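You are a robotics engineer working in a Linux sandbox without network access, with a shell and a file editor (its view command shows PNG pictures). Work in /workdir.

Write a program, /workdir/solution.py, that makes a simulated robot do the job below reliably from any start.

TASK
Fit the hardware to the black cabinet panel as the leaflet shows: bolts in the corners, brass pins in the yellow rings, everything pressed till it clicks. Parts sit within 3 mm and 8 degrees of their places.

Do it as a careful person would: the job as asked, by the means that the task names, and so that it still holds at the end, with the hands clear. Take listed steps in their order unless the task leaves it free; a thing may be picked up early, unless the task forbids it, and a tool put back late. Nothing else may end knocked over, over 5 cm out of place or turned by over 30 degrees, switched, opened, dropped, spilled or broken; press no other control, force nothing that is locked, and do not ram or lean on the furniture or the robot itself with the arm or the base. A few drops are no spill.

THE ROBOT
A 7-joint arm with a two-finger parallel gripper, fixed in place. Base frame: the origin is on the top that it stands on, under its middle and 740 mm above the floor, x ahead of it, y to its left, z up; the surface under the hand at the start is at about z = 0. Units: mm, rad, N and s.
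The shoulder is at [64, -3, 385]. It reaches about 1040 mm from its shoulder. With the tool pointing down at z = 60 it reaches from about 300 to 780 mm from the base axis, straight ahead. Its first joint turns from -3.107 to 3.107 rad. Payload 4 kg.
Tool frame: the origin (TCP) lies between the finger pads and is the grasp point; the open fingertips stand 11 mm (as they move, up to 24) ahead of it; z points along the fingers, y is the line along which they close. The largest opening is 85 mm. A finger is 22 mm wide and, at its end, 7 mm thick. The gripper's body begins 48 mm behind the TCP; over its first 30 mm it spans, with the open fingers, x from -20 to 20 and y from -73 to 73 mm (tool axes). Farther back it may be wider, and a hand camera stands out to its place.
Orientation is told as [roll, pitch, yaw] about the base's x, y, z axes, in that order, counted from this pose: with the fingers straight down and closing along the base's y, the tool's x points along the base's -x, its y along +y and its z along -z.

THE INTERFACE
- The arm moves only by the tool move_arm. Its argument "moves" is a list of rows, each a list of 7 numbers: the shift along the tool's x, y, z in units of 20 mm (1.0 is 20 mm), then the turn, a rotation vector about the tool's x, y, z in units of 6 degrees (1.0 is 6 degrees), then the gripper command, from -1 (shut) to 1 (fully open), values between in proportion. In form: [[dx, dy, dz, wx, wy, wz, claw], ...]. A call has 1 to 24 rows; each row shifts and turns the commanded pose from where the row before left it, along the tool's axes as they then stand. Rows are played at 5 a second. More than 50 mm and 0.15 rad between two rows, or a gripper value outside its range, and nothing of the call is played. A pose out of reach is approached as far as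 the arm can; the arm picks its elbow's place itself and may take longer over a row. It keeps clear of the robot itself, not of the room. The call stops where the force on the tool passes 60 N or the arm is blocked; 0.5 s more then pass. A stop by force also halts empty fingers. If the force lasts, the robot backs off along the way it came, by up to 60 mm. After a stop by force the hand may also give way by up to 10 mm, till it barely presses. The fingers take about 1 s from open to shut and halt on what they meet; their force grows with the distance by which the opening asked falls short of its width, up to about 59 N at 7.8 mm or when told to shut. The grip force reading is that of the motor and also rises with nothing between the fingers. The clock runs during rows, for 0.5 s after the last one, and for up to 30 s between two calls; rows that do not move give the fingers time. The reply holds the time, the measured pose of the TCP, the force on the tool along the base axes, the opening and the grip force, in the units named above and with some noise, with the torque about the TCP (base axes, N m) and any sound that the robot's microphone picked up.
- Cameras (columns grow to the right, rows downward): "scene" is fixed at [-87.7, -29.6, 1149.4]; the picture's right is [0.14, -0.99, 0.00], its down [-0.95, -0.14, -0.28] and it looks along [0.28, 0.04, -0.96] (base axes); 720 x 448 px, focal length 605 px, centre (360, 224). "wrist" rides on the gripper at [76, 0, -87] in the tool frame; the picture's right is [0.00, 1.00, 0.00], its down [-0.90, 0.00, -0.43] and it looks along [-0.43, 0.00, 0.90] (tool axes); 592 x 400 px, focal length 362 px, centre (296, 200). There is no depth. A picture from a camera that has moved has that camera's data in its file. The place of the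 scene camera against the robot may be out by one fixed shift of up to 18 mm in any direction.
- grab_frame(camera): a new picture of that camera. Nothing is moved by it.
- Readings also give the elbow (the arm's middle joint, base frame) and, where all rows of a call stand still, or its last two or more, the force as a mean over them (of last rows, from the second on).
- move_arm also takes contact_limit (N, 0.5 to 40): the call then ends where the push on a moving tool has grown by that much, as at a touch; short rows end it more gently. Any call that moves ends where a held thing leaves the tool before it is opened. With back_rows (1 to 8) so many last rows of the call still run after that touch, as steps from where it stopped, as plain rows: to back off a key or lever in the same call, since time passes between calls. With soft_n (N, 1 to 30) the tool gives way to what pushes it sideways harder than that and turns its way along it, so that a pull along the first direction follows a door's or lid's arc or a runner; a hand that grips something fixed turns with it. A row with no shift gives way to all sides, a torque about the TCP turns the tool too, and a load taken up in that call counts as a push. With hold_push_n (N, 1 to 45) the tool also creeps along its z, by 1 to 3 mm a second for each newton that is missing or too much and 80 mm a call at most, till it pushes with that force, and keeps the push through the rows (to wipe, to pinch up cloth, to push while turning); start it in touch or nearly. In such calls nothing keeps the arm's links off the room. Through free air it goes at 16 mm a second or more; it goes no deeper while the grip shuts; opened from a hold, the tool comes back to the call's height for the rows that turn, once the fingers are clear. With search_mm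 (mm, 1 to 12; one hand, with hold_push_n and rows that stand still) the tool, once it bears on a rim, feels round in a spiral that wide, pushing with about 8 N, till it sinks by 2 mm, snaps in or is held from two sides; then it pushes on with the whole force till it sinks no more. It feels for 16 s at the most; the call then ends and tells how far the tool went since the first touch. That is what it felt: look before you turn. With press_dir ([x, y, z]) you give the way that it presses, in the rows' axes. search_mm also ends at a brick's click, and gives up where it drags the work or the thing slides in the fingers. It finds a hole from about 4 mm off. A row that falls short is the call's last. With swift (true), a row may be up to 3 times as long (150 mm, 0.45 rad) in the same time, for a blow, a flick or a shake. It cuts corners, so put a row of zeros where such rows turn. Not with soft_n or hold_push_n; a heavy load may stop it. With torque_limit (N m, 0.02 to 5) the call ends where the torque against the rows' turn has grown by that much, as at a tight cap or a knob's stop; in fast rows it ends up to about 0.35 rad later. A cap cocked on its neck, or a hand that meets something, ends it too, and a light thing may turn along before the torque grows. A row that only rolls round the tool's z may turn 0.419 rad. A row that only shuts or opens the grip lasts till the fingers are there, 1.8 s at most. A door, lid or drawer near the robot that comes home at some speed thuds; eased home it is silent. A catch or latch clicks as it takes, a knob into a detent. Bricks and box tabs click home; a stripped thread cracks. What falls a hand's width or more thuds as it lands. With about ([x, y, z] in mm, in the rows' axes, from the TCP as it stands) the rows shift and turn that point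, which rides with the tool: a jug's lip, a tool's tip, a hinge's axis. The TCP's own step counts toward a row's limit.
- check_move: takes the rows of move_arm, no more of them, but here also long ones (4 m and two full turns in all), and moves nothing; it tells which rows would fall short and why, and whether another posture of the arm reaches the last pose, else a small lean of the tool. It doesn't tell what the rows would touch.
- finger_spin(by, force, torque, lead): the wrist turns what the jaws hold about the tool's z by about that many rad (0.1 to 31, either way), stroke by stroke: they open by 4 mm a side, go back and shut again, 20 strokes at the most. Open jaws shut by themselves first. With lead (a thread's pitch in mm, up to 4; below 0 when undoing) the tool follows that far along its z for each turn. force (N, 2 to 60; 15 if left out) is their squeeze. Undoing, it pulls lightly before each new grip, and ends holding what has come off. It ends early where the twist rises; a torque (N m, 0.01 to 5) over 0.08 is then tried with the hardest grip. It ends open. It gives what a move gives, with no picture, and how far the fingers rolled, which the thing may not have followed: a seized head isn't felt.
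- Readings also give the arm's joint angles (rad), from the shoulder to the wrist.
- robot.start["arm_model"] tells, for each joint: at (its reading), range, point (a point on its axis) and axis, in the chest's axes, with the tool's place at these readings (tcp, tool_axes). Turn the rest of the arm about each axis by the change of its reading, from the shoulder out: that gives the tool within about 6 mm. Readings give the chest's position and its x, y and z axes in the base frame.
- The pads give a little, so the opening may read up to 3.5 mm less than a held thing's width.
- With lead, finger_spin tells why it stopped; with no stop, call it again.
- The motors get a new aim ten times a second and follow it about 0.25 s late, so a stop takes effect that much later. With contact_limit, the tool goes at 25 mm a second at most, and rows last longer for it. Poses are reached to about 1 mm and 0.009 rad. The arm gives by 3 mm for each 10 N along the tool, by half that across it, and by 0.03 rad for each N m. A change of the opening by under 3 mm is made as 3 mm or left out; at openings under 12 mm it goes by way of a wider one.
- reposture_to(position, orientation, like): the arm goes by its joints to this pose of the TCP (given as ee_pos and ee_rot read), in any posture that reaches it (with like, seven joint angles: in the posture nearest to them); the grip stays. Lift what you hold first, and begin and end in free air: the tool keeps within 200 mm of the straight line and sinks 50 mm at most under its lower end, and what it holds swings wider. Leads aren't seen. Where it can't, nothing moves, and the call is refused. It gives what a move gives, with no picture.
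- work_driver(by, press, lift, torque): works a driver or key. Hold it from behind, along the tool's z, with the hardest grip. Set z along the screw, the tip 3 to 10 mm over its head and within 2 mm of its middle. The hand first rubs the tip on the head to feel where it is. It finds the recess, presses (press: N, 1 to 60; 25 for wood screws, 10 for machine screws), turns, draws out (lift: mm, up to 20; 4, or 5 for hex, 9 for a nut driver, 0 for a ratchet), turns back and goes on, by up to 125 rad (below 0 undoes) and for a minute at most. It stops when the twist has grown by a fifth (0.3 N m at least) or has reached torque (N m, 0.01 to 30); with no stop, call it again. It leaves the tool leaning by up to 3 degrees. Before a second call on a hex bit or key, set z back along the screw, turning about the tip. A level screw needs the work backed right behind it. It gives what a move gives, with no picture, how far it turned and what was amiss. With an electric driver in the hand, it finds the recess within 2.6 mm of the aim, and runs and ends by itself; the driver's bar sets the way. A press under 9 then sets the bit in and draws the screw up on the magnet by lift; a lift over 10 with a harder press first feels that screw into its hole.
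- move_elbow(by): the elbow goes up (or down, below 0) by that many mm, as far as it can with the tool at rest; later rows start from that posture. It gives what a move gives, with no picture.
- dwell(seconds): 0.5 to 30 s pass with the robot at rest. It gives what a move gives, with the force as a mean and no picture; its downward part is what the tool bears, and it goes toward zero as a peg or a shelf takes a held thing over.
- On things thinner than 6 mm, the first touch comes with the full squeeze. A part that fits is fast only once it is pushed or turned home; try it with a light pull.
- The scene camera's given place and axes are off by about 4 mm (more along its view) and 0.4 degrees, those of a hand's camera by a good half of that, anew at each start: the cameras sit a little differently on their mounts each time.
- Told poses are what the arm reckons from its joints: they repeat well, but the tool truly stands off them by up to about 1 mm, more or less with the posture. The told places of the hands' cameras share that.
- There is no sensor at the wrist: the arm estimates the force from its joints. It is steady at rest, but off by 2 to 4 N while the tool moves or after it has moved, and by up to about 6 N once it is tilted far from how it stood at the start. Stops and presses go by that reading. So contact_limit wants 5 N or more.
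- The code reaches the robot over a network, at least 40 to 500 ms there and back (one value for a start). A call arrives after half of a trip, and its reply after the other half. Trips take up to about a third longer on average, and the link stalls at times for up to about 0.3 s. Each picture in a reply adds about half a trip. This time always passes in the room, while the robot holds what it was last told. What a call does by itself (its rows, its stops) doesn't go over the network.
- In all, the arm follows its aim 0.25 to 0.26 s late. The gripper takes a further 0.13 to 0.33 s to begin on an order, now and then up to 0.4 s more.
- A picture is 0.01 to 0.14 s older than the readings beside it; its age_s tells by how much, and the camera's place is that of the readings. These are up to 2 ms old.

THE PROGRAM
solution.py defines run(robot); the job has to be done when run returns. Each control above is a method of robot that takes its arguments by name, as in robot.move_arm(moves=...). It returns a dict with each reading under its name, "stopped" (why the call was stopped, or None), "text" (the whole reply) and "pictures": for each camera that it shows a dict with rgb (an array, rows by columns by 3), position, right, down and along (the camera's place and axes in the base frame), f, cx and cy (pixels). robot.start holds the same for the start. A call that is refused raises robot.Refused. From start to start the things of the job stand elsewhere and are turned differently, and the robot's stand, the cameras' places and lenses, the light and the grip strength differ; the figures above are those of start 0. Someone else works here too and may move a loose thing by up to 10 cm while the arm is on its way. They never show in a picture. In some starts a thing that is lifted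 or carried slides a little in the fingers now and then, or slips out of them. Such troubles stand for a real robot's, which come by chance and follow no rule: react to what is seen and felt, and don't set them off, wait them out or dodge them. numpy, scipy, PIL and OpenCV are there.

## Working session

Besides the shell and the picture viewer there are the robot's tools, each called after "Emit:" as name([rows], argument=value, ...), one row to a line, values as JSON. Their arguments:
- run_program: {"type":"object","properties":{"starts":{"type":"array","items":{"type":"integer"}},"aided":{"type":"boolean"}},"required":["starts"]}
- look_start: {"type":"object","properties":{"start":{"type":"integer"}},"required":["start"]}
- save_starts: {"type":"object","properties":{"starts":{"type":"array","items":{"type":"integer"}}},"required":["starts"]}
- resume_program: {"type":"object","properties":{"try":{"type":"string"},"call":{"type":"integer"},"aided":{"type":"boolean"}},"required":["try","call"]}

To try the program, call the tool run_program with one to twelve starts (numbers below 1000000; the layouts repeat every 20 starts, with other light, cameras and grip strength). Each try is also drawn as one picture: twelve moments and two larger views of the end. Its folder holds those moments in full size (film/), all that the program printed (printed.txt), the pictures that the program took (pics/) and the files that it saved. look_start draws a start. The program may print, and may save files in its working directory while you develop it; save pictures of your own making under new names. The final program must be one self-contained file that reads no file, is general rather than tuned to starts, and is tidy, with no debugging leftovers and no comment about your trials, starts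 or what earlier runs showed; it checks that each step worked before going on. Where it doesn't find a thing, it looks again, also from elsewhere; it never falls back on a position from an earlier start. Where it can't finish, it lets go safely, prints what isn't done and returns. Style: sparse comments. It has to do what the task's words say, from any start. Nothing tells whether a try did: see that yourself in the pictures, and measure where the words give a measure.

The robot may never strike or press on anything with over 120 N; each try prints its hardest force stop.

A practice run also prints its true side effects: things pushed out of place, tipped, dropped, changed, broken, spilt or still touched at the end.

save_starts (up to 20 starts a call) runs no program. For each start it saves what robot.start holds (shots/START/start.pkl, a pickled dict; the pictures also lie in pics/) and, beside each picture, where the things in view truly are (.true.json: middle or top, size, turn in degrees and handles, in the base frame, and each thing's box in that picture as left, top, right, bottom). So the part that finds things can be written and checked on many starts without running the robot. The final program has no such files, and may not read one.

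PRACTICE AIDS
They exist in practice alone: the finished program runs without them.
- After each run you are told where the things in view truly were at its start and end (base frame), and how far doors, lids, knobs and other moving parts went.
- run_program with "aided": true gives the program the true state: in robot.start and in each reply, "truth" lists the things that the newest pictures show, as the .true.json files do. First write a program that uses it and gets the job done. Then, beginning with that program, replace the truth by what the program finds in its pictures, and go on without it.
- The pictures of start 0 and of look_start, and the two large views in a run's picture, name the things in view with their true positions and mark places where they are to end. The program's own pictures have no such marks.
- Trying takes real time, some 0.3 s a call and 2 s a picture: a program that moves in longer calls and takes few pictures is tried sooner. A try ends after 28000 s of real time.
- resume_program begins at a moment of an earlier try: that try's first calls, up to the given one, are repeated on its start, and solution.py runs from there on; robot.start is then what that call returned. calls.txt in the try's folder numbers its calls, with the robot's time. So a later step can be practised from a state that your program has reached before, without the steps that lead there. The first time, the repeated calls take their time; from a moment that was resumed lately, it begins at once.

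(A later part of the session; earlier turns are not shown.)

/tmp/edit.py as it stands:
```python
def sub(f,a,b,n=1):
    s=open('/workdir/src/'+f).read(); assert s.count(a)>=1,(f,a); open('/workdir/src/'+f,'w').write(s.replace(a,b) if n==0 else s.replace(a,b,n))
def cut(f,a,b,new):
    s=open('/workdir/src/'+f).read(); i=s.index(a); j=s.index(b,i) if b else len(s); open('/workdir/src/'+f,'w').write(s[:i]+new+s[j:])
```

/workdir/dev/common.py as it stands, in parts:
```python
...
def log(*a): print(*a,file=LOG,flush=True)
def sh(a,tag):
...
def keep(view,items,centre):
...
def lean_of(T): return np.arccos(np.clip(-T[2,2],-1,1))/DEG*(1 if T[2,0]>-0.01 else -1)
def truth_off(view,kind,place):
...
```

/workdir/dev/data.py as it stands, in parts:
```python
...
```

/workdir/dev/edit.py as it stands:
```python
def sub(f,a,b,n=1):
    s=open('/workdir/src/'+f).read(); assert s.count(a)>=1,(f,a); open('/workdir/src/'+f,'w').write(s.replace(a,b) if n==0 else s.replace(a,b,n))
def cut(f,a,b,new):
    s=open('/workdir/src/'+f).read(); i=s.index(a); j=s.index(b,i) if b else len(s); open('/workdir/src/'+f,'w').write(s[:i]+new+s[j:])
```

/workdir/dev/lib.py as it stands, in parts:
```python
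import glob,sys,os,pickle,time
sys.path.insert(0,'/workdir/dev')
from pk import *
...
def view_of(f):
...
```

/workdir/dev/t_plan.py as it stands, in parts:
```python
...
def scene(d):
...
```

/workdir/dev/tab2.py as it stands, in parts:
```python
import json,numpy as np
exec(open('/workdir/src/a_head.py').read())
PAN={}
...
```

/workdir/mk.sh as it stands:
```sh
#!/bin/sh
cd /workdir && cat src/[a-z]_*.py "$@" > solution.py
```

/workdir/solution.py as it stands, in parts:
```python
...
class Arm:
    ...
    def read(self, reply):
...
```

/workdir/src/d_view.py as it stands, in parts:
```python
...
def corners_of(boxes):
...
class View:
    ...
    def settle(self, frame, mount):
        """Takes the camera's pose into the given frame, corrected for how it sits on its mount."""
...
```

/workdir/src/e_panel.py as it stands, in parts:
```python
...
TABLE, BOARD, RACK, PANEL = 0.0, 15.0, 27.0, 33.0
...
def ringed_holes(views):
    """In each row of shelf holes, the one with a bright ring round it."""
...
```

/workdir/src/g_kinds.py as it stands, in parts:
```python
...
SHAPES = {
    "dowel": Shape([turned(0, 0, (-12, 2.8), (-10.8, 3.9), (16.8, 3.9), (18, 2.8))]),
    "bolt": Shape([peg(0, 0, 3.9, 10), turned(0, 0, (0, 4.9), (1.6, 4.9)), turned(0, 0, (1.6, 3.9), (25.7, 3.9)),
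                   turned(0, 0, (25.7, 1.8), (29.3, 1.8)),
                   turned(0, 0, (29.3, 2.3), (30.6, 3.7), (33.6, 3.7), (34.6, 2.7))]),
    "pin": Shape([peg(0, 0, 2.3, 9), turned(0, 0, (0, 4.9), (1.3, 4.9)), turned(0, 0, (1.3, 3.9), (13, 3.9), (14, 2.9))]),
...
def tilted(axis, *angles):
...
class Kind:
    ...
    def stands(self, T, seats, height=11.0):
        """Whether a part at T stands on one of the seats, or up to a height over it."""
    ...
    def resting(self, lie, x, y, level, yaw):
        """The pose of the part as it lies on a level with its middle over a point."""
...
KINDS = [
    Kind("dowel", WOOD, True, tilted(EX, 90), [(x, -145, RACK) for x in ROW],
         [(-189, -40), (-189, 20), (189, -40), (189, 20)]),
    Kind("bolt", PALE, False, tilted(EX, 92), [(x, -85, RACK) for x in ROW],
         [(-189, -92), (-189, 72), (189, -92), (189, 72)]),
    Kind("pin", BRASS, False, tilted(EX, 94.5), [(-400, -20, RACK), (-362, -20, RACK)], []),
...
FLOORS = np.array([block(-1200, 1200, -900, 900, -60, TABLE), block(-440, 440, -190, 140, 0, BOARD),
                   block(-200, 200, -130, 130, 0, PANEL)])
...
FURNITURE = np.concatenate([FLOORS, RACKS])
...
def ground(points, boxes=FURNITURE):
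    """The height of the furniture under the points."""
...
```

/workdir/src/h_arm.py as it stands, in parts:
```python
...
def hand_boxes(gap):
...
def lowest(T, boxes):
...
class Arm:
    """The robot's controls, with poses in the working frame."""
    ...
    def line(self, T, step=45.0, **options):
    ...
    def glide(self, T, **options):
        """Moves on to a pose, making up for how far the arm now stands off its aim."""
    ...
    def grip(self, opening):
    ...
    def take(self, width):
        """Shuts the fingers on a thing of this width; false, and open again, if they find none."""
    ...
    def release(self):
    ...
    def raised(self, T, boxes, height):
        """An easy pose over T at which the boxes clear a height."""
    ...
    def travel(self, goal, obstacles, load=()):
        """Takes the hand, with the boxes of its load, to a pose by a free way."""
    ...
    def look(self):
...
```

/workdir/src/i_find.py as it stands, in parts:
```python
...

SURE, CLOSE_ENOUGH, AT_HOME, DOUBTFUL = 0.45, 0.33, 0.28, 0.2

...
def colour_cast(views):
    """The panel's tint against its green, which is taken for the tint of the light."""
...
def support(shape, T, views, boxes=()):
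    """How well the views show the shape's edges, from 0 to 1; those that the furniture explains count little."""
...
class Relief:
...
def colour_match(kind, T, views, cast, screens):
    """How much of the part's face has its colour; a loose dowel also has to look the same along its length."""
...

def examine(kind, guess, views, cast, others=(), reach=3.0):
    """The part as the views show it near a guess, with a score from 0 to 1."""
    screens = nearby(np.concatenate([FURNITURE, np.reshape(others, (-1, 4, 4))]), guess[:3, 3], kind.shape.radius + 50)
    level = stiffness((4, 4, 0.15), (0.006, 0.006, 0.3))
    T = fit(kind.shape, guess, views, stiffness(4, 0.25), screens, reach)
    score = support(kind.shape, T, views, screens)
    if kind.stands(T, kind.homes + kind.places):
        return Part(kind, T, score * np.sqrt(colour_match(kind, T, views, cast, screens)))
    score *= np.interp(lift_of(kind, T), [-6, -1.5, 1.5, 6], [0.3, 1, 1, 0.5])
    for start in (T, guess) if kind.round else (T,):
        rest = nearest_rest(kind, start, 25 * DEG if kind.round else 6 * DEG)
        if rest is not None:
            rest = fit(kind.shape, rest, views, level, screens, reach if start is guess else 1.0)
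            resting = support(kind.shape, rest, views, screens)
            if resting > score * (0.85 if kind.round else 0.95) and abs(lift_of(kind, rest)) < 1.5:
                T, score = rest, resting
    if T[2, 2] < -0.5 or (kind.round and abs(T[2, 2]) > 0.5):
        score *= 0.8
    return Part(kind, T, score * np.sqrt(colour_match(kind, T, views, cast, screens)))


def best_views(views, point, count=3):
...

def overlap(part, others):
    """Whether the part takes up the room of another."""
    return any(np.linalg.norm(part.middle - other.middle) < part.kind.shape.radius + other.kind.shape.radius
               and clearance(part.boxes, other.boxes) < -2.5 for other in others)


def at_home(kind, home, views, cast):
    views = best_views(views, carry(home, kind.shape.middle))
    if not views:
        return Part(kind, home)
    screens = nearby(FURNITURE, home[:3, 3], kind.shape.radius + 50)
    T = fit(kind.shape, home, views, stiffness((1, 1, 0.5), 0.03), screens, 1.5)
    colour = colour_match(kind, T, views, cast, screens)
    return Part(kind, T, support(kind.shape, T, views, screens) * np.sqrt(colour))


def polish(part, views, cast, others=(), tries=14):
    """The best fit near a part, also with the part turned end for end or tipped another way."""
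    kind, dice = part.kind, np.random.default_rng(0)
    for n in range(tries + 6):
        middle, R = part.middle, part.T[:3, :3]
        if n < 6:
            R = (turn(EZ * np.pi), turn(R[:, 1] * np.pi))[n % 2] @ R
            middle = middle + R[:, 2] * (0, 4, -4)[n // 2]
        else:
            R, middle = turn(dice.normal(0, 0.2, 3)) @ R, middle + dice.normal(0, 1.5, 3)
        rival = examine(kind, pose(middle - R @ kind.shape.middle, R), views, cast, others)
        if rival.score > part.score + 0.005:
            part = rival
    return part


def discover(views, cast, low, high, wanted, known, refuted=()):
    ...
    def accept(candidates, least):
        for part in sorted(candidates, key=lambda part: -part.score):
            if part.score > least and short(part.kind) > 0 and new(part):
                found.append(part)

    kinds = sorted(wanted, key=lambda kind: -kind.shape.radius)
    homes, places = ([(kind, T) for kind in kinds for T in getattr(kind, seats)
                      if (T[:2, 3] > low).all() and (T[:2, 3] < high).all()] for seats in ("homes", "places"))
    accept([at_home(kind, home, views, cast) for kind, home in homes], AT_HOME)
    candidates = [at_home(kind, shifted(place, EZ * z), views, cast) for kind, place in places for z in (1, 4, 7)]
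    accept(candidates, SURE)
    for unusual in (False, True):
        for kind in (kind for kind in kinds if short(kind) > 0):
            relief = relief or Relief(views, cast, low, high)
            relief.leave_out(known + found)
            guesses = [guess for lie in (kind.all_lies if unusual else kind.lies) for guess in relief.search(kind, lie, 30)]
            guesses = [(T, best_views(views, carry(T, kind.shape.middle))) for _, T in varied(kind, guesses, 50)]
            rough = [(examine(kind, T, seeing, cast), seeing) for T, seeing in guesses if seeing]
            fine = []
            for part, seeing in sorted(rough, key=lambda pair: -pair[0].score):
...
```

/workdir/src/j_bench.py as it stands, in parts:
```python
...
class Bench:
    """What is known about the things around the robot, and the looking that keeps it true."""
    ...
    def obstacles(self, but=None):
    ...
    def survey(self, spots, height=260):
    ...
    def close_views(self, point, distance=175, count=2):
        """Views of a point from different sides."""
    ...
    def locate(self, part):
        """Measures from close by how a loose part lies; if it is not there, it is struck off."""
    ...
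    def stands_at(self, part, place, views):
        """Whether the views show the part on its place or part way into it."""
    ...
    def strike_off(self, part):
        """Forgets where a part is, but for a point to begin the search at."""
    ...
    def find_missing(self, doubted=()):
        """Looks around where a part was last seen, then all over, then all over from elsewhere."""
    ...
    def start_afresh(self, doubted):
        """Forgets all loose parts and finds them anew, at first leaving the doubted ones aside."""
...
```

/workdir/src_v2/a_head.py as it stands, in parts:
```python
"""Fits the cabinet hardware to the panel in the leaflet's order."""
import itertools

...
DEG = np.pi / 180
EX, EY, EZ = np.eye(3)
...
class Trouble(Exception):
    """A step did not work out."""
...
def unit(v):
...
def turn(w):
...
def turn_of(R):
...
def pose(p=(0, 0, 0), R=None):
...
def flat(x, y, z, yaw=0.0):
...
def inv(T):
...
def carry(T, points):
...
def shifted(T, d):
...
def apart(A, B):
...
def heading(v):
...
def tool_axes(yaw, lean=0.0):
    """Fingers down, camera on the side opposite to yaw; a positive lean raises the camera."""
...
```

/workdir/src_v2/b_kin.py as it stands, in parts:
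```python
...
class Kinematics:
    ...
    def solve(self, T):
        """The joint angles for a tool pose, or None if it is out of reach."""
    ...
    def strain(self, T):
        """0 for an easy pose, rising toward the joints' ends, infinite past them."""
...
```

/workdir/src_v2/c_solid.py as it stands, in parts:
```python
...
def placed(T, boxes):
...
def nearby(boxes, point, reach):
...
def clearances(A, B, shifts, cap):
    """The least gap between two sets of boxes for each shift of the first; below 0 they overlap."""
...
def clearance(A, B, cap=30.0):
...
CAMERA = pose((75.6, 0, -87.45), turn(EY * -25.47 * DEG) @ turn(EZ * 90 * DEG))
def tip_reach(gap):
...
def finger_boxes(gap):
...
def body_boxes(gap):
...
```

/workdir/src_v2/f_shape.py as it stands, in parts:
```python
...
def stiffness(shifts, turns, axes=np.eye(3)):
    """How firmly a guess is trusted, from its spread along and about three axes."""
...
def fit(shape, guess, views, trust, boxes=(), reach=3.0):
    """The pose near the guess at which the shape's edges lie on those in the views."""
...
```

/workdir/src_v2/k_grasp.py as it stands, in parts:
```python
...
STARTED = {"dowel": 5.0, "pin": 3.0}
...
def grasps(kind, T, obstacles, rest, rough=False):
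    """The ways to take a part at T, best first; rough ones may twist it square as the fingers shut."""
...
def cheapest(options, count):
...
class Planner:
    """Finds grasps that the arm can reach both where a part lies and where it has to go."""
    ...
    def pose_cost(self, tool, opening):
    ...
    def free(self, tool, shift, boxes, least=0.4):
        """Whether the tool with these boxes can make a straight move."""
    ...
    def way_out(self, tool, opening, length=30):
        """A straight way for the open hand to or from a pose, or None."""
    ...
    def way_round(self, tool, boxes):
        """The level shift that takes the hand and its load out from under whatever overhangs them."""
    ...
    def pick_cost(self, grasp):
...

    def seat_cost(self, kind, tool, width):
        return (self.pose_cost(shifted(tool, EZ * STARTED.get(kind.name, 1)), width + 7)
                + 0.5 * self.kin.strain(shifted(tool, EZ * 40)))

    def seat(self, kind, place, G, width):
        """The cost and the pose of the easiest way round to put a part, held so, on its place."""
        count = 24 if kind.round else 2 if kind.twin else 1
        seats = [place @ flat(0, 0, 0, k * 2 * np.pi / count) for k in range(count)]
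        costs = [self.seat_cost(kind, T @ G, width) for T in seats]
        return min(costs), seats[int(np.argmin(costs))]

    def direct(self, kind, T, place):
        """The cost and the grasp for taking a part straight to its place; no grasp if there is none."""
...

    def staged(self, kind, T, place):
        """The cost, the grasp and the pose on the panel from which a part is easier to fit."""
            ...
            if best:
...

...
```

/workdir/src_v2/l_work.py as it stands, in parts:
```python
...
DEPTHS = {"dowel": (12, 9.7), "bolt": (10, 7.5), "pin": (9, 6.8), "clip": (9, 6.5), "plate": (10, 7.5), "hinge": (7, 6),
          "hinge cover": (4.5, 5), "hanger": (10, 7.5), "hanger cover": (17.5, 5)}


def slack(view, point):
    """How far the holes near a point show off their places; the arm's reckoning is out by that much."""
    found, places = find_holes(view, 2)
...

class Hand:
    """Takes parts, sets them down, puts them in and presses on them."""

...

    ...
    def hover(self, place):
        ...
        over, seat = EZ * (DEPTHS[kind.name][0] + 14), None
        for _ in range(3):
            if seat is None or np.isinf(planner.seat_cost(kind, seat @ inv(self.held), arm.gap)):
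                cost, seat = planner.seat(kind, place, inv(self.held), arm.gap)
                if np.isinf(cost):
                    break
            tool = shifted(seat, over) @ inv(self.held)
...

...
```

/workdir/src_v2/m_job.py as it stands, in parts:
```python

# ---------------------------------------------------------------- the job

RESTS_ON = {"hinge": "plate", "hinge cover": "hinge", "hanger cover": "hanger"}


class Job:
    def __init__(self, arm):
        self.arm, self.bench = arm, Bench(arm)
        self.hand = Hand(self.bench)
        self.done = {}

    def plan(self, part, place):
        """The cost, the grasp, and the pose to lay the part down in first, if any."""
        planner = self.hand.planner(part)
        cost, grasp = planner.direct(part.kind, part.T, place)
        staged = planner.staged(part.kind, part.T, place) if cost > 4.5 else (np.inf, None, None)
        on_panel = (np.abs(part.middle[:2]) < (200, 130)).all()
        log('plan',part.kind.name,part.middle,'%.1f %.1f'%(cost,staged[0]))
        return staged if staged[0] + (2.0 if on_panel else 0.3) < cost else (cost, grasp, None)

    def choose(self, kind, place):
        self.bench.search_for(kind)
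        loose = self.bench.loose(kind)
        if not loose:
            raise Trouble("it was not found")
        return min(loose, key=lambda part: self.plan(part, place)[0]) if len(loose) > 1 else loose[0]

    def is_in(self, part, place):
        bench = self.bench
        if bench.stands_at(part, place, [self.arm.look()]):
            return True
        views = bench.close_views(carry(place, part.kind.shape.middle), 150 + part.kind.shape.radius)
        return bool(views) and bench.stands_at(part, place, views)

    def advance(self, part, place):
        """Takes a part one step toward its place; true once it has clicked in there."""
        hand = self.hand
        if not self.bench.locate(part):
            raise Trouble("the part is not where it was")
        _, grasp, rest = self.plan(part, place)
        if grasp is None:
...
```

```bash
cd /workdir && python - <<'E'
import sys; sys.path.insert(0,'/workdir/dev')
from edit import *
cut('i_find.py','def overlap(part, others):','def at_home','''def overlap(part, others):
    """Whether the part takes up the room of another; on its place it may reach over the one under it."""
    if part.kind.stands(part.T, part.kind.places):
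        others = [other for other in others if other.kind is part.kind]
    return any(np.linalg.norm(part.middle - other.middle) < part.kind.shape.radius + other.kind.shape.radius
               and clearance(part.boxes, other.boxes) < -2.5 for other in others)


''')
sub('i_find.py','''    candidates = [at_home(kind, shifted(place, EZ * z), views, cast) for kind, place in places for z in (1, 4, 7)]
    accept(candidates, SURE)
''','''    accept([at_home(kind, shifted(place, EZ * z), views, cast) for kind, place in places for z in (1, 4, 7)], SURE)
    candidates = []
''')
sub('i_find.py','def examine(kind, guess, views, cast, others=(), reach=3.0):','def examine(kind, guess, views, cast):')
sub('i_find.py','''    screens = nearby(np.concatenate([FURNITURE, np.reshape(others, (-1, 4, 4))]), guess[:3, 3], kind.shape.radius + 50)''','''    screens = nearby(FURNITURE, guess[:3, 3], kind.shape.radius + 50)''')
sub('i_find.py','stiffness(4, 0.25), screens, reach)','stiffness(4, 0.25), screens)')
sub('i_find.py','screens, reach if start is guess else 1.0)','screens, 3.0 if start is guess else 1.0)')
sub('i_find.py','def polish(part, views, cast, others=(), tries=14):','def polish(part, views, cast):')
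sub('i_find.py','for n in range(tries + 6):','for n in range(20):')
sub('i_find.py','R), views, cast, others)','R), views, cast)')

sub('k_grasp.py','''    def seat_cost(self, kind, tool, width):
        return (self.pose_cost(shifted(tool, EZ * STARTED.get(kind.name, 1)), width + 7)
                + 0.5 * self.kin.strain(shifted(tool, EZ * 40)))

    def seat(self, kind, place, G, width):
        """The cost and the pose of the easiest way round to put a part, held so, on its place."""''','''    def seat_cost(self, tool, width, short):
        return self.pose_cost(shifted(tool, EZ * short), width + 7) + 0.5 * self.kin.strain(shifted(tool, EZ * 40))

    def seat(self, kind, place, G, width, short=None):
        """The cost and the pose of the easiest way round to bring a part, held so, a little short of its place."""''')
sub('k_grasp.py','''costs = [self.seat_cost(kind, T @ G, width) for T in seats]''','''costs = [self.seat_cost(T @ G, width, short or STARTED.get(kind.name, 1)) for T in seats]''')
cut('k_grasp.py','    def staged(self, kind, T, place):',None,'''    def picks(self, kind, T, rest, rough, count):
        return cheapest([(self.pick_cost(grasp), grasp) for grasp in grasps(kind, T, self.obstacles, rest, rough)[:40]], count)

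    def spots(self, kind, rest):
        """The shifts and turns that take a part at rest to free room on the panel."""
        for x, y, yaw in itertools.product((0, -70, 70), (-15, 20), np.arange(12) * np.pi / 6):
            spot = flat(x, y, 0, yaw)
            if clearance(placed(shifted(spot @ rest, EZ * 30), kind.shape.boxes), self.obstacles) > 20:
                yield spot

    def stagings(self, kind, T, place, rest, rough):
        seconds = grasps(kind, rest, FLOORS, shifted(place, EZ * STARTED.get(kind.name, 0)))[:16]
        seconds = cheapest([(grasp.cost + self.seat(kind, place, grasp.G, grasp.width)[0], grasp) for grasp in seconds], 3)
        firsts = self.picks(kind, T, rest, rough, 4) if seconds else []
        for spot in self.spots(kind, rest) if firsts else ():
            then = min(cost + self.pose_cost(spot @ grasp.tool, grasp.opening) for cost, grasp in seconds)
            for cost, grasp in firsts:
                yield then + 0.3 * (cost + self.pose_cost(spot @ rest @ grasp.G, grasp.width + 7)), grasp, spot @ rest

    def staged(self, kind, T, place):
        """The cost, the grasp and the pose on the panel from which a part is easier to fit."""
        for rough in (False, True):
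            rests = [kind.resting(lie, 0, 0, PANEL, 0) for lie in kind.lies]
            best = cheapest([option for rest in rests for option in self.stagings(kind, T, place, rest, rough)], 1)
            if best:
                return best[0]
        return np.inf, None, None

    def parking(self, kind, axes, G, width):
        """A pose over the panel in which a part, held so and with these axes, can be let go; or None."""
        rest = kind.resting(axes, 0, 0, PANEL, 0)
        rest = shifted(rest, EZ * max(0.0, PANEL + 1 - lowest(rest @ G, finger_boxes(width + 7)),
                                      PANEL + 6 - lowest(rest @ G, body_boxes(width + 7))))
        best = cheapest([(self.pose_cost(spot @ rest @ G, width + 7), spot @ rest) for spot in self.spots(kind, rest)], 1)
        return best[0][1] if best else None

    def tumbled(self, kind, T):
        """A grasp and a pose over the panel that bring an overturned part as far toward upright as may be."""
        options = []
        for cost, grasp in self.picks(kind, T, kind.resting(T[:3, :3], 0, 0, PANEL, 0), True, 40):
            for lean, bank in itertools.product(np.arange(-30, 76, 15) * DEG, np.arange(-45, 46, 15) * DEG):
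                tool = pose(R=turn(EX * bank) @ tool_axes(0, lean))
                part = tool @ inv(grasp.G)
                drop = carry(part, kind.shape.corners)[:, 2].min() - lowest(tool, hand_boxes(grasp.width + 7))
                if drop < 25:
                    tilt = np.arccos(np.clip(part[2, 2], -1, 1))
                    options.append((8 * tilt + 0.5 * cost + max(drop, 0) / 8 + abs(bank), grasp, part[:3, :3]))
        for _, grasp, axes in cheapest(options, 12):
            rest = self.parking(kind, axes, grasp.G, grasp.width)
            if rest is not None:
                return grasp, rest
        return None, None

    def shove(self, kind, T):
        """The tool's pose and its shift for pushing a part into more room with the shut fingers, or None."""
        boxes, corners, middle = placed(T, kind.shape.boxes), carry(T, kind.shape.corners), carry(T, kind.shape.middle)
        floor = ground(middle)
        walls = self.obstacles[corners_of(self.obstacles)[..., 2].max(axis=1) > floor + 2]
        options = []
        for angle, length in itertools.product(np.arange(16) * np.pi / 8, (20, 35, 50)):
            way = turn(EZ * angle) @ EX
            room = clearances(boxes, walls, np.outer(np.linspace(0, length, 8), way), 25)
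            if room.min() < min(room[0], 1) - 0.7 or ground(middle + way * (length + 12)) != floor:
                continue
            for quarter, lean, aside in itertools.product(range(4), (0, 30 * DEG), (0, 5, -5)):
                R = tool_axes(angle + quarter * np.pi / 2, lean)
                tips = corners_of(placed(pose(R=R), finger_boxes(0)[[0, 3]])).reshape(-1, 3)
                back = ((corners - middle) @ way).min() - 3 - (tips @ way).max()
                beside = aside - tips.mean(axis=0) @ np.cross(EZ, way)
                tool = pose(middle + way * back + np.cross(EZ, way) * beside, R)
                tool[2, 3] = floor + 1.5 - tips[:, 2].min()
                cost = self.pose_cost(tool, 0) + 30 / (max(room[-1], 0) + 2) + length / 30 + abs(aside) / 5 + lean
                if np.isfinite(cost) and self.free(tool, way * (length + 3), hand_boxes(0)) and self.free(
                        tool, EZ * 30, hand_boxes(0)):
                    options.append((cost, (tool, way * (length + 3))))
        return cheapest(options, 1)[0][1] if options else None
''')

sub('l_work.py','''          "hinge cover": (4.5, 5), "hanger": (10, 7.5), "hanger cover": (17.5, 5)}
''','''          "hinge cover": (4.5, 5), "hanger": (10, 7.5), "hanger cover": (17.5, 5)}
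# Where a part is tried after each look at it: away from the camera, which judges that way worst, and across.
POKES = [[(0, 0), (1.4, 0), (-1.4, 0)], [(0, 0), (0, 1.2), (0, -1.2), (2.8, 0), (-2.8, 0)],
         [(0, 0), (1.4, 1.2), (-1.4, -1.2), (1.4, -1.2), (-1.4, 1.2)]]
''')
cut('l_work.py','class Hand:',None,'''def pose_in_hand(shape, guess, view, tool):
    """The pose of a held part, which may have slid or swung between the pads."""
    pads = tool @ pose(EZ * (tip_reach(view.gap) - 5))
    trust = stiffness((1.0, 0.15, 1.0), (0.004, 0.03, 0.004), tool[:3, :3])
    near = fit(shape, guess, [view], trust, (), 2.5)
    fits = [fit(shape, pads @ pose((x, 0, z), turn(EY * pitch)) @ inv(pads) @ guess, [view], trust / 2, (), 2.5)
            for x, z, pitch in itertools.product((0, 4, -4), (0, 4, -4, 8), (0, 0.15, -0.15, 0.35, -0.35))]

    def merit(T):
        shift, angle = apart(T, near)
        return support(shape, T, [view]) * (1 - min(0.25, shift / 10 + angle) - 0.08 * (T is not near))

    return max([near] + fits, key=merit)


class Hand:
    """Takes parts, sets them down, puts them in and presses on them."""

    def __init__(self, bench):
        self.bench, self.arm = bench, bench.arm
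        self.part = self.held = None
        self.failed = []

    def planner(self, part):
        return Planner(self.arm.kin, self.bench.obstacles(part), self.failed)

    @property
    def load(self):
        return placed(self.held, self.part.kind.shape.boxes)

    def pick(self, part, grasp):
        arm, shape = self.arm, part.kind.shape
        self.failed.append(grasp.tool)
        arm.opening = grasp.opening
        arm.travel(shifted(grasp.tool, grasp.entry), self.bench.obstacles())
        view, screens = arm.look(), nearby(FURNITURE, part.middle, 100)
        T = fit(shape, grasp.T, [view], stiffness((1.2, 1.2, 0.4), (0.01, 0.01, 0.04)), screens, 2.0)
        seen = support(shape, T, [view], screens)
        log('pick',part.kind.name,'w %.0f/%.0f lean %.0f cost %.1f'%(grasp.width,grasp.opening,lean_of(grasp.tool),grasp.cost),'seen %.2f of %.2f'%(seen,part.score),'moved',carry(T,shape.middle)-carry(grasp.T,shape.middle),'%.1f deg'%(apart(T,grasp.T)[1]/DEG),view.name)
        keep(view,[(shape,grasp.T),(shape,T)],carry(T,shape.middle))
        if seen < 0.25 or apart(T, grasp.T)[0] > 3:
            raise Trouble("the part has moved")
        tool = T @ inv(grasp.T) @ grasp.tool
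        going = arm.line(shifted(tool, grasp.entry * 0.3), contact_limit=14) and arm.glide(tool, contact_limit=14)
        if going and apart(arm.T, tool)[0] > 1.5:
            arm.glide(tool, contact_limit=14)
        if apart(arm.T, tool)[0] > (2.2 if part.kind.round else 3.2):
            sh(arm,'met')
            arm.line(shifted(arm.T, grasp.entry))
            raise Trouble("the fingers met something")
        ray = carry(T, shape.middle) - view.eye
        rise = self.feel_floor(tool) if part.kind.round else 0.0
        offset = (arm.T[:3, 3] - tool[:3, 3] - rise * ray / min(ray[2], -0.6 * np.linalg.norm(ray))) @ tool[:3, :3]
        if not arm.take(grasp.width):
            sh(arm,'empty')
            arm.line(shifted(arm.T, grasp.entry))
            raise Trouble("the fingers did not find the part")
        sh(arm,'gripped')
        self.part, self.held = part, shifted(inv(grasp.G), -offset * (1, 0, 1))
        if not arm.line(shifted(arm.aim, EZ * 25), 9):
            raise Trouble("the part did not come up")
        self.failed.pop()

    def feel_floor(self, tool):
        """Touches a floor that the fingertips are just over; gives how much higher it is than reckoned."""
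        arm, fingers = self.arm, finger_boxes(self.arm.opening)
        bottom = lowest(tool, fingers)
        floor = min((TABLE, BOARD, RACK, PANEL), key=lambda level: abs(level - bottom))
        if clearance(placed(shifted(tool, -EZ * 2), fingers), FURNITURE) > 0 or bottom - floor > 2:
            return 0.0
        idle = arm.force[2]
        self.push(tool[2, 3] + floor - bottom - 2, 6, (tool, idle), 1.2)
        rise = lowest(arm.T, fingers) - floor if arm.force[2] - idle > 5 else 0.0
        log('  floor rise %.1f F %.1f lag %.1f'%(lowest(arm.T, fingers) - floor,arm.force[2]-idle,arm.T[2,3]-arm.aim[2,3]))
        arm.line(shifted(arm.aim, EZ * (arm.T[2, 3] - arm.aim[2, 3])))
        return float(np.clip(rise, -1.5, 1.5))

    def look_in_hand(self):
        """Corrects how the part sits in the fingers; gives the view."""
        arm, view = self.arm, self.arm.look()
        guess=arm.T@self.held; shape=self.part.kind.shape
        T = pose_in_hand(self.part.kind.shape, arm.T @ self.held, view, arm.T)
        log('inhand','%.2f>%.2f'%(support(shape,guess,[view]),support(shape,T,[view])),(T[:3,3]-guess[:3,3])@arm.T[:3,:3],turn_of(T[:3,:3]@guess[:3,:3].T)@arm.T[:3,:3]/DEG,'truth',truth_off(view,self.part.kind,T),view.name)
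        keep(view,[(shape,guess),(shape,T)],carry(T,shape.middle))
        self.held = inv(arm.T) @ T
        return view

    def let_go(self):
        arm, part = self.arm, self.part
        arm.holding, self.part = None, None
        part.T = arm.T @ self.held
        arm.line(arm.T)
        arm.release()
        way = self.planner(part).way_out(arm.T, arm.opening)
        arm.line(shifted(arm.aim, EZ * 30 if way is None else way))

    def put_down(self, rest):
        arm = self.arm
        arm.travel(shifted(rest, EZ * 20) @ inv(self.held), self.bench.obstacles(self.part), self.load)
        self.look_in_hand()
        tool = rest @ inv(self.held)
        if np.isinf(self.planner(self.part).pose_cost(shifted(tool, EZ * 3), arm.gap + 7)):
            tool = arm.T
        bottom = min(lowest(tool, hand_boxes(arm.gap + 7)), carry(tool @ self.held, self.part.kind.shape.corners)[:, 2].min())
        if arm.line(shifted(tool, EZ * (PANEL + 4 - bottom)), contact_limit=12):
            self.push(tool[2, 3] + PANEL - 0.5 - bottom, 5, (arm.T, arm.force[2]))
        self.let_go()

    def set_down_here(self):
        """Lowers the held part till it touches, and lets go."""
        arm = self.arm
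        drop = lowest(arm.T, np.concatenate([hand_boxes(arm.gap), self.load])) - ground(arm.T[:3, 3])
        arm.line(shifted(arm.T, -EZ * max(drop, 0.1)), 10, contact_limit=7)
        self.let_go()

    def shove(self, part, tool, shift):
        arm = self.arm
        arm.opening = 0.0
        arm.travel(shifted(tool, EZ * 30), self.bench.obstacles())
        arm.grip(0)
        if arm.line(shifted(tool, EZ * 8), contact_limit=10) and arm.glide(tool, contact_limit=10):
            arm.line(shifted(arm.aim, shift), 10, contact_limit=12)
            part.T = shifted(part.T, (arm.T[:3, 3] - tool[:3, 3]) * (1, 1, 0))
            arm.line(shifted(arm.T, -2 * unit(shift)))
        sh(arm,'shoved')
        arm.line(shifted(arm.T, EZ * 30))

    def push(self, floor, force, free, step=2.5):
        """Presses straight down till a click, a force or a height of the tool; free is a reading just before it touched."""
        arm, (start, idle), clicks = self.arm, free, self.arm.clicks
        while arm.clicks == clicks and arm.T[2, 3] > floor + 0.4 and arm.force[2] - idle < force:
            drift = 0.7 * (start[:3, 3] - arm.T[:3, 3]) * (1, 1, 0)
            down = np.clip(min((force - arm.force[2] + idle) / 3, arm.T[2, 3] - floor), 1, step)
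            going = arm.line(shifted(arm.aim, drift - EZ * down))
            log('    push h %.1f'%(arm.T[2,3]-floor),'aim %.1f'%(arm.aim[2,3]-floor),'F',np.round(arm.force-idle*EZ),'xy',(arm.T-start)[:2,3],'gap',arm.gap)
            if not going or arm.aim[2, 3] < floor - force / 2:
                break

    def hover(self, place):
        """Brings the held part just over its place; gives the tool's pose with the part seated."""
        arm, kind, planner = self.arm, self.part.kind, self.planner(self.part)
        touch, entered = DEPTHS[kind.name]
        over, seat = EZ * (touch + 14), None
        for _ in range(4):
            for short in (None, entered - 1.2):
                if seat is None or np.isinf(planner.seat_cost(seat @ inv(self.held), arm.gap, entered - 1.2)):
                    cost, seat = planner.seat(kind, place, inv(self.held), arm.gap, short)
                    seat = seat if np.isfinite(cost) else None
            if seat is None:
                break
            tool = shifted(seat, over) @ inv(self.held)
            shift, angle = apart(arm.T, tool)
            if shift > 25 or angle > 0.3:
                detour = planner.way_round(tool, np.concatenate([hand_boxes(arm.gap), self.load]))
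                arm.travel(shifted(tool, detour), planner.obstacles, self.load)
            if apart(arm.aim, tool)[0] > 0.1 and not arm.line(tool, contact_limit=14):
                break
            off = slack(self.look_in_hand(), place[:3, 3])
            log('slack',off)
            shift, angle = apart(tool @ self.held, shifted(seat, over))
            if shift < 3 and angle < 0.08 and np.isfinite(planner.seat_cost(seat @ inv(self.held), arm.gap, entered - 1.2)):
                return shifted(seat, off) @ inv(self.held)
        raise Trouble("the part sits badly in the fingers")

    def poke(self, tool):
        """Lowers the held part toward a pose of the tool and, if it goes in, pushes it on; true if it went in."""
        arm, kind, clicks = self.arm, self.part.kind, self.arm.clicks
        touch, entered = DEPTHS[kind.name]
        for height in (7, 4, 2):
            arm.glide(shifted(tool, EZ * (touch + height)))
        short = max(0, PANEL + 0.5 - lowest(tool, finger_boxes(arm.gap)))
        log('poke short %.1f'%short,'lean %.0f'%lean_of(tool),arm.T[:3,3]-tool[:3,3],'%.3f'%apart(arm.T,tool)[1],np.round(arm.force))
        idle = arm.force[2]
        self.push(tool[2, 3] + max(short - 0.5, entered - 1.5), 11, (tool, idle), 1.5)
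        if arm.clicks > clicks:
            return True
        if arm.T[2, 3] > tool[2, 3] + entered:
            log('blocked at %.1f'%(arm.T[2,3]-tool[2,3]))
            arm.line(shifted(arm.T, EZ * 4))
            return False
        aslant = kind.round and abs(self.held[2, 2]) < np.cos(25 * DEG)
        self.push(tool[2, 3] + short - 0.5, 13 if aslant else 36, (arm.T, idle), 1.5)
        log('entered to %.1f'%(arm.T[2,3]-tool[2,3]))
        return True

    def insert(self, place):
        """Puts the held part into its place and lets go of it; true if it clicked."""
        arm, clicks = self.arm, self.arm.clicks
        for pokes in POKES:
            tool = self.hover(place)
            axes = turn(EZ * heading(place[:3, 3] - (tool @ CAMERA)[:3, 3]))
            if any(self.poke(shifted(tool, axes[:, :2] @ poke)) for poke in pokes):
                self.let_go()
                return arm.clicks > clicks
            arm.line(shifted(arm.aim, EZ * 10))
            if self.part.kind.name == "hanger cover":
                self.held = self.held @ flat(0, 0, 0, np.pi)
        raise Trouble("the part does not go in")

    def press(self, part, place):
        """Presses the part home with the tips of the shut fingers; true at a click."""
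        arm, planner = self.arm, self.planner(part)
        top = carry(place, EZ * part.kind.shape.corners[:, 2].max())
        leans = np.array([0, 6, -6, 12, -12, 18, -18, 27, -27, 36]) * DEG
        options = []
        for yaw, lean in itertools.product(np.arange(24) * np.pi / 12, leans):
            R = tool_axes(yaw, lean)
            tool = pose(top - R @ (-10.5 * np.sign(lean), 0, tip_reach(0)), R)
            cost = abs(lean) * 6 + planner.pose_cost(tool, 0) + arm.kin.strain(shifted(tool, EZ * 40))
            if np.isfinite(cost):
                options.append((cost + 0.1 * np.abs(arm.kin.solve(tool) - arm.q).max(), tool))
        if not options:
            raise Trouble("the part can't be pressed")
        tool = cheapest(options, 1)[0][1]
        arm.opening = 0.0
        height = max((part.middle - carry(place, part.kind.shape.middle))[2], 2) + 4
        arm.travel(shifted(tool, EZ * (height + 20)), self.bench.obstacles())
        arm.grip(0)
        for over in (6, 0):
            arm.glide(shifted(tool, EZ * (height + over)))
        log('press lean %.0f'%lean_of(tool),arm.T[:3,3]-tool[:3,3])
        clicks = arm.clicks
        self.push(tool[2, 3] - 1.5, 56, (arm.T, arm.force[2]))
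        arm.line(shifted(tool, EZ * 35))
        return arm.clicks > clicks

    def recover(self):
        """Leaves the hand empty and clear after a mishap."""
        arm = self.arm
        if arm.holding:
            rest = self.planner(self.part).parking(self.part.kind, (arm.T @ self.held)[:3, :3], inv(self.held), arm.gap)
            with contextlib.suppress(Trouble):
                if rest is not None:
                    self.put_down(rest)
        while arm.holding:
            with contextlib.suppress(Trouble):
                self.set_down_here()
        if self.part:
            self.part.T = arm.T @ self.held
            self.bench.strike_off(self.part)
            self.part = None
            arm.release()
        arm.line(arm.raised(arm.T, hand_boxes(arm.gap), 80), contact_limit=20)
''')
sub('a_head.py','import itertools','import contextlib\nimport itertools')
open('/workdir/src/m_job.py','w').write('''

# ---------------------------------------------------------------- the job

RESTS_ON = {"hinge": "plate", "hinge cover": "hinge", "hanger cover": "hanger"}


def on_panel(part):
    return (np.abs(part.middle[:2]) < (200, 130)).all()


class Job:
    """Works through the leaflet's steps; done holds the fitted parts by their kind's name and their place's number."""

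    def __init__(self, arm, done):
        self.arm, self.done = arm, done
        self.bench = Bench(arm)
        self.hand = Hand(self.bench)

    def plan(self, part, place):
        """The cost, the grasp, and the pose to lay the part down in first, if any."""
        planner = self.hand.planner(part)
        cost, grasp = planner.direct(part.kind, part.T, place)
        staged = planner.staged(part.kind, part.T, place) if cost > 4.5 else (np.inf, None, None)
        log('plan',part.kind.name,part.middle,'%.1f %.1f'%(cost,staged[0]))
        return staged if staged[0] + (2.0 if on_panel(part) else 0.3) < cost else (cost, grasp, None)

    def choose(self, kind, place):
        """The loose part that is easiest to fit; one that is on the panel already comes first."""
        bench = self.bench
        if bench.last_seen is not None or not bench.loose(kind):
            bench.find_missing()
        loose = bench.loose(kind)
        loose = [part for part in loose if kind.stands(part.T, [place])] or list(filter(on_panel, loose)) or loose
        if len(loose) < 2:
            return next(iter(loose), None)
        return min(loose, key=lambda part: self.plan(part, place)[0])

    def is_in(self, part, place, views):
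        bench, middle = self.bench, carry(place, part.kind.shape.middle)
        return (bench.stands_at(part, place, views)
                or bench.stands_at(part, place, bench.close_views(middle, 150 + part.kind.shape.radius)))

    def clear_away(self, part, place):
        """Takes other loose parts that lie about the place to the middle of the panel."""
        room = placed(place, part.kind.shape.boxes)
        for other in list(self.bench.parts):
            if other is not part and not other.fitted and on_panel(other) and clearance(other.boxes, room) < 22:
                if self.bench.locate(other):
                    grasp, rest = self.hand.planner(other).tumbled(other.kind, other.T)
                    if grasp:
                        self.hand.pick(other, grasp)
                        self.hand.put_down(rest)

    def advance(self, part, place):
        """Takes a part one step toward its place; true once it has clicked in there."""
        hand, kind = self.hand, part.kind
        self.clear_away(part, place)
        if not self.bench.locate(part):
            raise Trouble("the part is not where it was")
        _, grasp, rest = self.plan(part, place)
        if grasp is None and not kind.round:
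            grasp, rest = hand.planner(part).tumbled(kind, part.T)
        misses = sum(np.linalg.norm(tool[:3, 3] - part.middle) < 45 for tool in hand.failed)
        if (grasp is None or misses > 2) and not kind.stands(part.T, kind.homes + kind.places):
            shove = hand.planner(part).shove(kind, part.T)
            if shove:
                hand.failed.clear()
                hand.shove(part, *shove)
                return False
        if grasp is None:
            if kind.stands(part.T, [place]):
                return hand.press(part, place)
            raise Trouble("there is no way to take the part")
        hand.pick(part, grasp)
        if rest is not None:
            hand.put_down(rest)
            return False
        clicked = hand.insert(place)
        return self.is_in(part, place, [self.arm.look()]) and not clicked and hand.press(part, place) or clicked

    def install(self, kind, place):
        """The part that has clicked into the place, or None if none would."""
        part = None
        for attempt in range(1, 22):
            try:
                if attempt % 8 == 0:
                    self.bench.start_afresh([part] if part else [])
                if part not in self.bench.loose(kind):
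                    part = self.choose(kind, place)
                if part is None:
                    return None
                if self.advance(part, place):
                    part.T, part.fitted = place @ flat(0, 0, 0, heading((inv(place) @ part.T)[:, 0])), True
                    return part
            except Trouble as trouble:
                print(f"{kind.name}: {trouble}")
                log('TROUBLE',trouble)
                self.hand.recover()
        return None

    def steps(self):
        return [(kind, n, place) for kind in KINDS for n, place in enumerate(kind.places)]

    def fit_all(self):
        for kind, n, place in self.steps():
            if (kind.name, n) not in self.done and (kind.name not in RESTS_ON or (RESTS_ON[kind.name], n) in self.done):
                log('=====',kind.name,place[:2,3],self.arm.reply['time'])
                self.hand.failed.clear()
                part = self.install(kind, place)
                if part:
                    self.done[kind.name, n] = part

    def check_all(self):
        """Looks the uppermost parts over: one that stands proud is pressed again, one that is gone is loose again."""
        log('===== check',self.arm.reply['time'])
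        views = self.bench.survey([(-140, -70), (-140, 60), (0, 60), (140, 60), (140, -70), (0, -70)], 220)
        covered = [(RESTS_ON.get(name), n) for name, n in self.done]
        for kind, n, place in self.steps():
            part = self.done.get((kind.name, n))
            if part and (kind.name, n) not in covered:
                if not self.is_in(part, place, best_views(views, part.middle)):
                    part.fitted = False
                    del self.done[kind.name, n]
                elif (part.middle - carry(place, kind.shape.middle))[2] > 2.5:
                    self.hand.press(part, place)

    def work(self):
        try:
            self.fit_all()
            self.check_all()
            self.fit_all()
        finally:
            self.hand.recover()


def run(robot):
    arm, done = Arm(robot), {}
    try:
        Job(arm, done).work()
        arm.opening = 85.0
        arm.line(arm.raised(arm.T, hand_boxes(85), 150))
    except Exception as error:
        log(__import__('traceback').format_exc())
        print(f"Stopped: {error}")
    left = [f"{kind.name} {n + 1}" for kind in KINDS for n in range(len(kind.homes)) if (kind.name, n) not in done]
    print("Not done: " + ", ".join(left) if left else "All parts are fitted.")
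''')
E
cat > dev/t_hand.py <<'E'
from lib import *
import re
NAMES={'wooden dowel':'dowel','connecting bolt':'bolt','brass shelf pin':'pin','back panel clip':'clip','cross plate':'plate','door hinge':'hinge','hinge cover':'hinge cover','wall hanger':'hanger','hanger cover':'hanger cover'}
np.set_printoptions(precision=1,floatmode='fixed',sign=' ')
E0=[];E1=[]
for d in sorted(glob.glob('/workdir/runs/'+sys.argv[1])):
    for l in open(d+'/log.txt'):
        if not l.startswith('inhand'): continue
        n=l.split()[-1]; v=view_of(f'{d}/{n}.pkl'); items,_=pickle.load(open(f'{d}/{n}.ov','rb')); name,guess=items[0]; sh=SHAPES[name]; ax=v.o['T'][:3,:3]
        tr=[carry(inv(v.o['frame']),t['centre']) for t in v.o.get('truth') or [] if NAMES.get(t['name'])==name]
        m=carry(guess,sh.middle); tr=min(tr,key=lambda t:np.linalg.norm(t-m),default=m*np.nan)
        T=pose_in_hand(sh,guess,v,v.o['T']); mv=(carry(T,sh.middle)-m)@ax
        if np.linalg.norm(mv)>2 or apart(T,guess)[1]>3*DEG: print(d[-3:],n,name,'%.2f>%.2f'%(support(sh,guess,[v]),support(sh,T,[v])),'fit',mv[[0,2]],'%.1f'%(turn_of(T[:3,:3]@guess[:3,:3].T)@ax[:,1]/DEG),'truth',(tr-m)@ax)
E
time python dev/t_hand.py '022_*'
```

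```text
243 c053 dowel 0.34>0.60 fit [-4.6  8.7] 20.2 truth [ 0.4  0.4  4.9]
243 c244 clip 0.32>0.71 fit [ 1.2  1.8] 0.4 truth [ 0.5  0.1  0.8]
244 c174 plate 0.41>0.49 fit [ 0.2 -0.3] 3.5 truth [ 0.4 -0.5  2.9]
244 c205 hanger cover 0.12>0.67 fit [-0.1  5.4] 0.5 truth [-0.7  0.2  6.6]
real	0m34.026s
user	0m46.744s
sys	0m0.392s
```

```bash
cd /workdir && python - <<'E'
import sys; sys.path.insert(0,'/workdir/dev')
from edit import *
sub('l_work.py','''        while arm.holding:
            with contextlib.suppress(Trouble):
                self.set_down_here()
''','''        for _ in range(3):
            with contextlib.suppress(Trouble):
                if arm.holding:
                    self.set_down_here()
''')
sub('m_job.py','''        return self.is_in(part, place, [self.arm.look()]) and not clicked and hand.press(part, place) or clicked
''','''        is_in = self.is_in(part, place, [self.arm.look()])
        return clicked or (is_in and hand.press(part, place))
''')
E
cat > dev/t_fp.py <<'E'
from lib import *
K={k.name:k for k in KINDS}; UP={'plate':'hinge','hinge':'hinge cover','hanger':'hanger cover'}
for d in sorted(glob.glob('/workdir/runs/'+sys.argv[1])):
    L=view_of(f'{d}/c020.pkl'); V0=[view_of(f'{d}/c{n:03d}.pkl').settle(L.o['frame'],L.o['mount']) for n in range(6)]; cast=colour_cast(V0); out=[]
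    def sc(kind,place,views):
        screens=nearby(FURNITURE,place[:3,3],100)
        fits=[fit(kind.shape,g,views,stiffness((0.8,0.8,2),0.05),screens,2.5) for g in (shifted(place,EZ),shifted(place,EZ*5))]
        T=max(fits,key=lambda T:support(kind.shape,T,views,screens))
        return support(kind.shape,T,views,screens)*np.sqrt(colour_match(kind,T,views,cast,screens))
    for l in open(d+'/log.txt'):
        if l.startswith('stands'):
            n=l.split()[-1]; v=view_of(f'{d}/{n}.pkl'); name,T=pickle.load(open(f'{d}/{n}.ov','rb'))[0][0]
            place=min(K[name].places,key=lambda p:apart(p,T)[0])
            if name in UP: out.append('%s %.2f'%(UP[name],sc(K[UP[name]],place,[v])))
            if name=='dowel': out.append('true dowel %.2f'%sc(K[name],place,[v]))
    print(d[-3:],out)
    print('  empty',[(k.name,round(max(sc(k,p,best_views(V0,p[:3,3],2)) for p in k.places),2)) for k in KINDS], [p[:2,3] for p in ringed_holes(V0)])
E
python dev/t_fp.py '022_*' | sed 's/np.float64//g'
```

```text
240 ['true dowel 0.55', 'true dowel 0.64', 'true dowel 0.65', 'true dowel 0.51', 'true dowel 0.68', 'hinge 0.07', 'hinge 0.10', 'hinge cover 0.00', 'hinge cover 0.00', 'hanger cover 0.30']
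  empty [('dowel', (0.15)), ('bolt', (0.23)), ('pin', (0.1)), ('clip', (0.19)), ('plate', (0.12)), ('hinge', (0.04)), ('hinge cover', (0.0)), ('hanger', (0.03)), ('hanger cover', (0.03))] [array([  0., -93.]), array([ 0., 66.])]
241 ['true dowel 0.68', 'true dowel 0.68', 'true dowel 0.51', 'true dowel 0.61']
  empty [('dowel', (0.17)), ('bolt', (0.14)), ('pin', (0.1)), ('clip', (0.17)), ('plate', (0.12)), ('hinge', (0.04)), ('hinge cover', (0.0)), ('hanger', (0.04)), ('hanger cover', (0.04))] [array([  0., -93.]), array([ 0., 66.])]
243 ['true dowel 0.79', 'true dowel 0.74', 'true dowel 0.67', 'true dowel 0.42', 'true dowel 0.36', 'true dowel 0.69', 'hinge 0.16', 'hinge 0.10', 'hinge cover 0.00', 'hinge cover 0.00', 'hanger cover 0.30']
  empty [('dowel', (0.14)), ('bolt', (0.37)), ('pin', (0.04)), ('clip', (0.16)), ('plate', (0.12)), ('hinge', (0.04)), ('hinge cover', (0.0)), ('hanger', (0.04)), ('hanger cover', (0.03))] [array([  0., -93.]), array([ 0., 66.])]
244 ['true dowel 0.57', 'true dowel 0.60', 'true dowel 0.60', 'true dowel 0.70', 'true dowel 0.73', 'hinge 0.07', 'hinge 0.10', 'hinge cover 0.00', 'hinge cover 0.00', 'hanger cover 0.25']
  empty [('dowel', (0.16)), ('bolt', (0.18)), ('pin', (0.2)), ('clip', (0.13)), ('plate', (0.11)), ('hinge', (0.03)), ('hinge cover', (0.0)), ('hanger', (0.02)), ('hanger cover', (0.02))] [array([  0., -93.]), array([ 0., 66.])]
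```

```bash
cd /workdir && sed -i 's/SURE, CLOSE_ENOUGH, AT_HOME, DOUBTFUL = 0.45, 0.33/SURE, CLOSE_ENOUGH, AT_HOME, DOUBTFUL = 0.45, 0.36/' src/i_find.py && cat > dev/t_shove.py <<'E'
from t_plan import *
parts,kin,fixed=scene('215')
part=min(parts,key=lambda p:np.linalg.norm(p.middle[:2]-(-225,-16)))
pl=Planner(kin,np.concatenate([fixed]+[p.boxes for p in parts if p is not part])); t=time.time()
s=pl.shove(part.kind,part.T); print(part.middle,s[0][:3,3],lean(s[0]),s[1],time.time()-t)
T=shifted(part.T,s[1]-3*unit(s[1])); print(pl.direct(part.kind,T,part.kind.places[0])[0],pl.staged(part.kind,T,part.kind.places[0])[0])
pl=Planner(kin,fixed)
for name,lies in (('hinge',tilted(EX,172)+tilted(EY,77)),('plate',tilted(EX,180,90)+tilted(EY,163)),('hinge cover',tilted(EY,180,90)),('hanger',tilted(EY,180,90)),('hanger cover',tilted(EY,180,90)+tilted(EX,90)),('clip',tilted(EY,180,90)+tilted(EX,90)),('bolt',tilted(EX,92,180))):
    kind=K[name]
    for lie in lies:
        T=kind.resting(lie,20,0,PANEL,0.7); t=time.time()
        c=pl.direct(kind,T,kind.places[0])[0]; c2=pl.staged(kind,T,kind.places[0])[0]; g,rest=pl.tumbled(kind,T)
        print(name,'tilt %.0f'%(np.arccos(T[2,2])/DEG),'direct %.1f staged %.1f'%(c,c2),g and 'w %.0f lean %d -> %d tilt %.0f drop %.0f'%(g.width,lean(g.tool),lean(rest@g.G),np.arccos(rest[2,2])/DEG,carry(rest,kind.shape.corners)[:,2].min()-PANEL),'%.0fs'%(time.time()-t))
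E
python dev/t_shove.py
```

```text
[-224.99  -16.32   18.99] [-224.99    7.61   40.5 ] 0 [ -0. -38.   0.] 0.18702363967895508
inf 6.5187826737688175
hinge tilt 172 direct inf staged inf w 18 lean -40 -> 75 tilt 73 drop 0 1s
hinge tilt 77 direct inf staged inf w 18 lean -16 -> 45 tilt 45 drop 0 1s
plate tilt 180 direct inf staged inf w 40 lean -30 -> 75 tilt 75 drop 0 2s
plate tilt 90 direct inf staged 5.1 w 50 lean 0 -> 75 tilt 15 drop 7 2s
plate tilt 163 direct inf staged 3.7 w 40 lean -40 -> 75 tilt 48 drop 3 1s
hinge cover tilt 180 direct inf staged 5.7 w 17 lean -20 -> 75 tilt 85 drop 4 1s
hinge cover tilt 90 direct 4.7 staged 3.3 w 34 lean -10 -> 75 tilt 5 drop 14 1s
hanger tilt 180 direct inf staged 5.5 w 36 lean -40 -> 75 tilt 65 drop 0 1s
hanger tilt 90 direct 7.9 staged 2.6 w 52 lean -30 -> 60 tilt 0 drop 0 2s
hanger cover tilt 180 direct inf staged inf w 42 lean -40 -> 75 tilt 65 drop 0 1s
hanger cover tilt 90 direct 7.0 staged 2.2 w 58 lean -30 -> 60 tilt 0 drop 7 2s
hanger cover tilt 90 direct inf staged inf w 42 lean 0 -> 75 tilt 15 drop 4 3s
clip tilt 180 direct inf staged 4.9 w 14 lean -40 -> 75 tilt 65 drop 7 1s
clip tilt 90 direct 3.7 staged 2.5 w 14 lean -30 -> 60 tilt 0 drop 0 1s
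clip tilt 90 direct inf staged 5.1 w 28 lean 0 -> 75 tilt 15 drop 1 1s
bolt tilt 92 direct inf staged 6.1 w 10 lean 0 -> 75 tilt 17 drop 4 1s
bolt tilt 180 direct inf staged 6.7 w 10 lean -10 -> 75 tilt 95 drop 14 5s
```

```bash
cd /workdir && ./mk.sh dev/common.py && python -c "import ast;ast.parse(open('solution.py').read())" && python -m pyflakes solution.py 2>/dev/null | head
```

```text
(no output)
```

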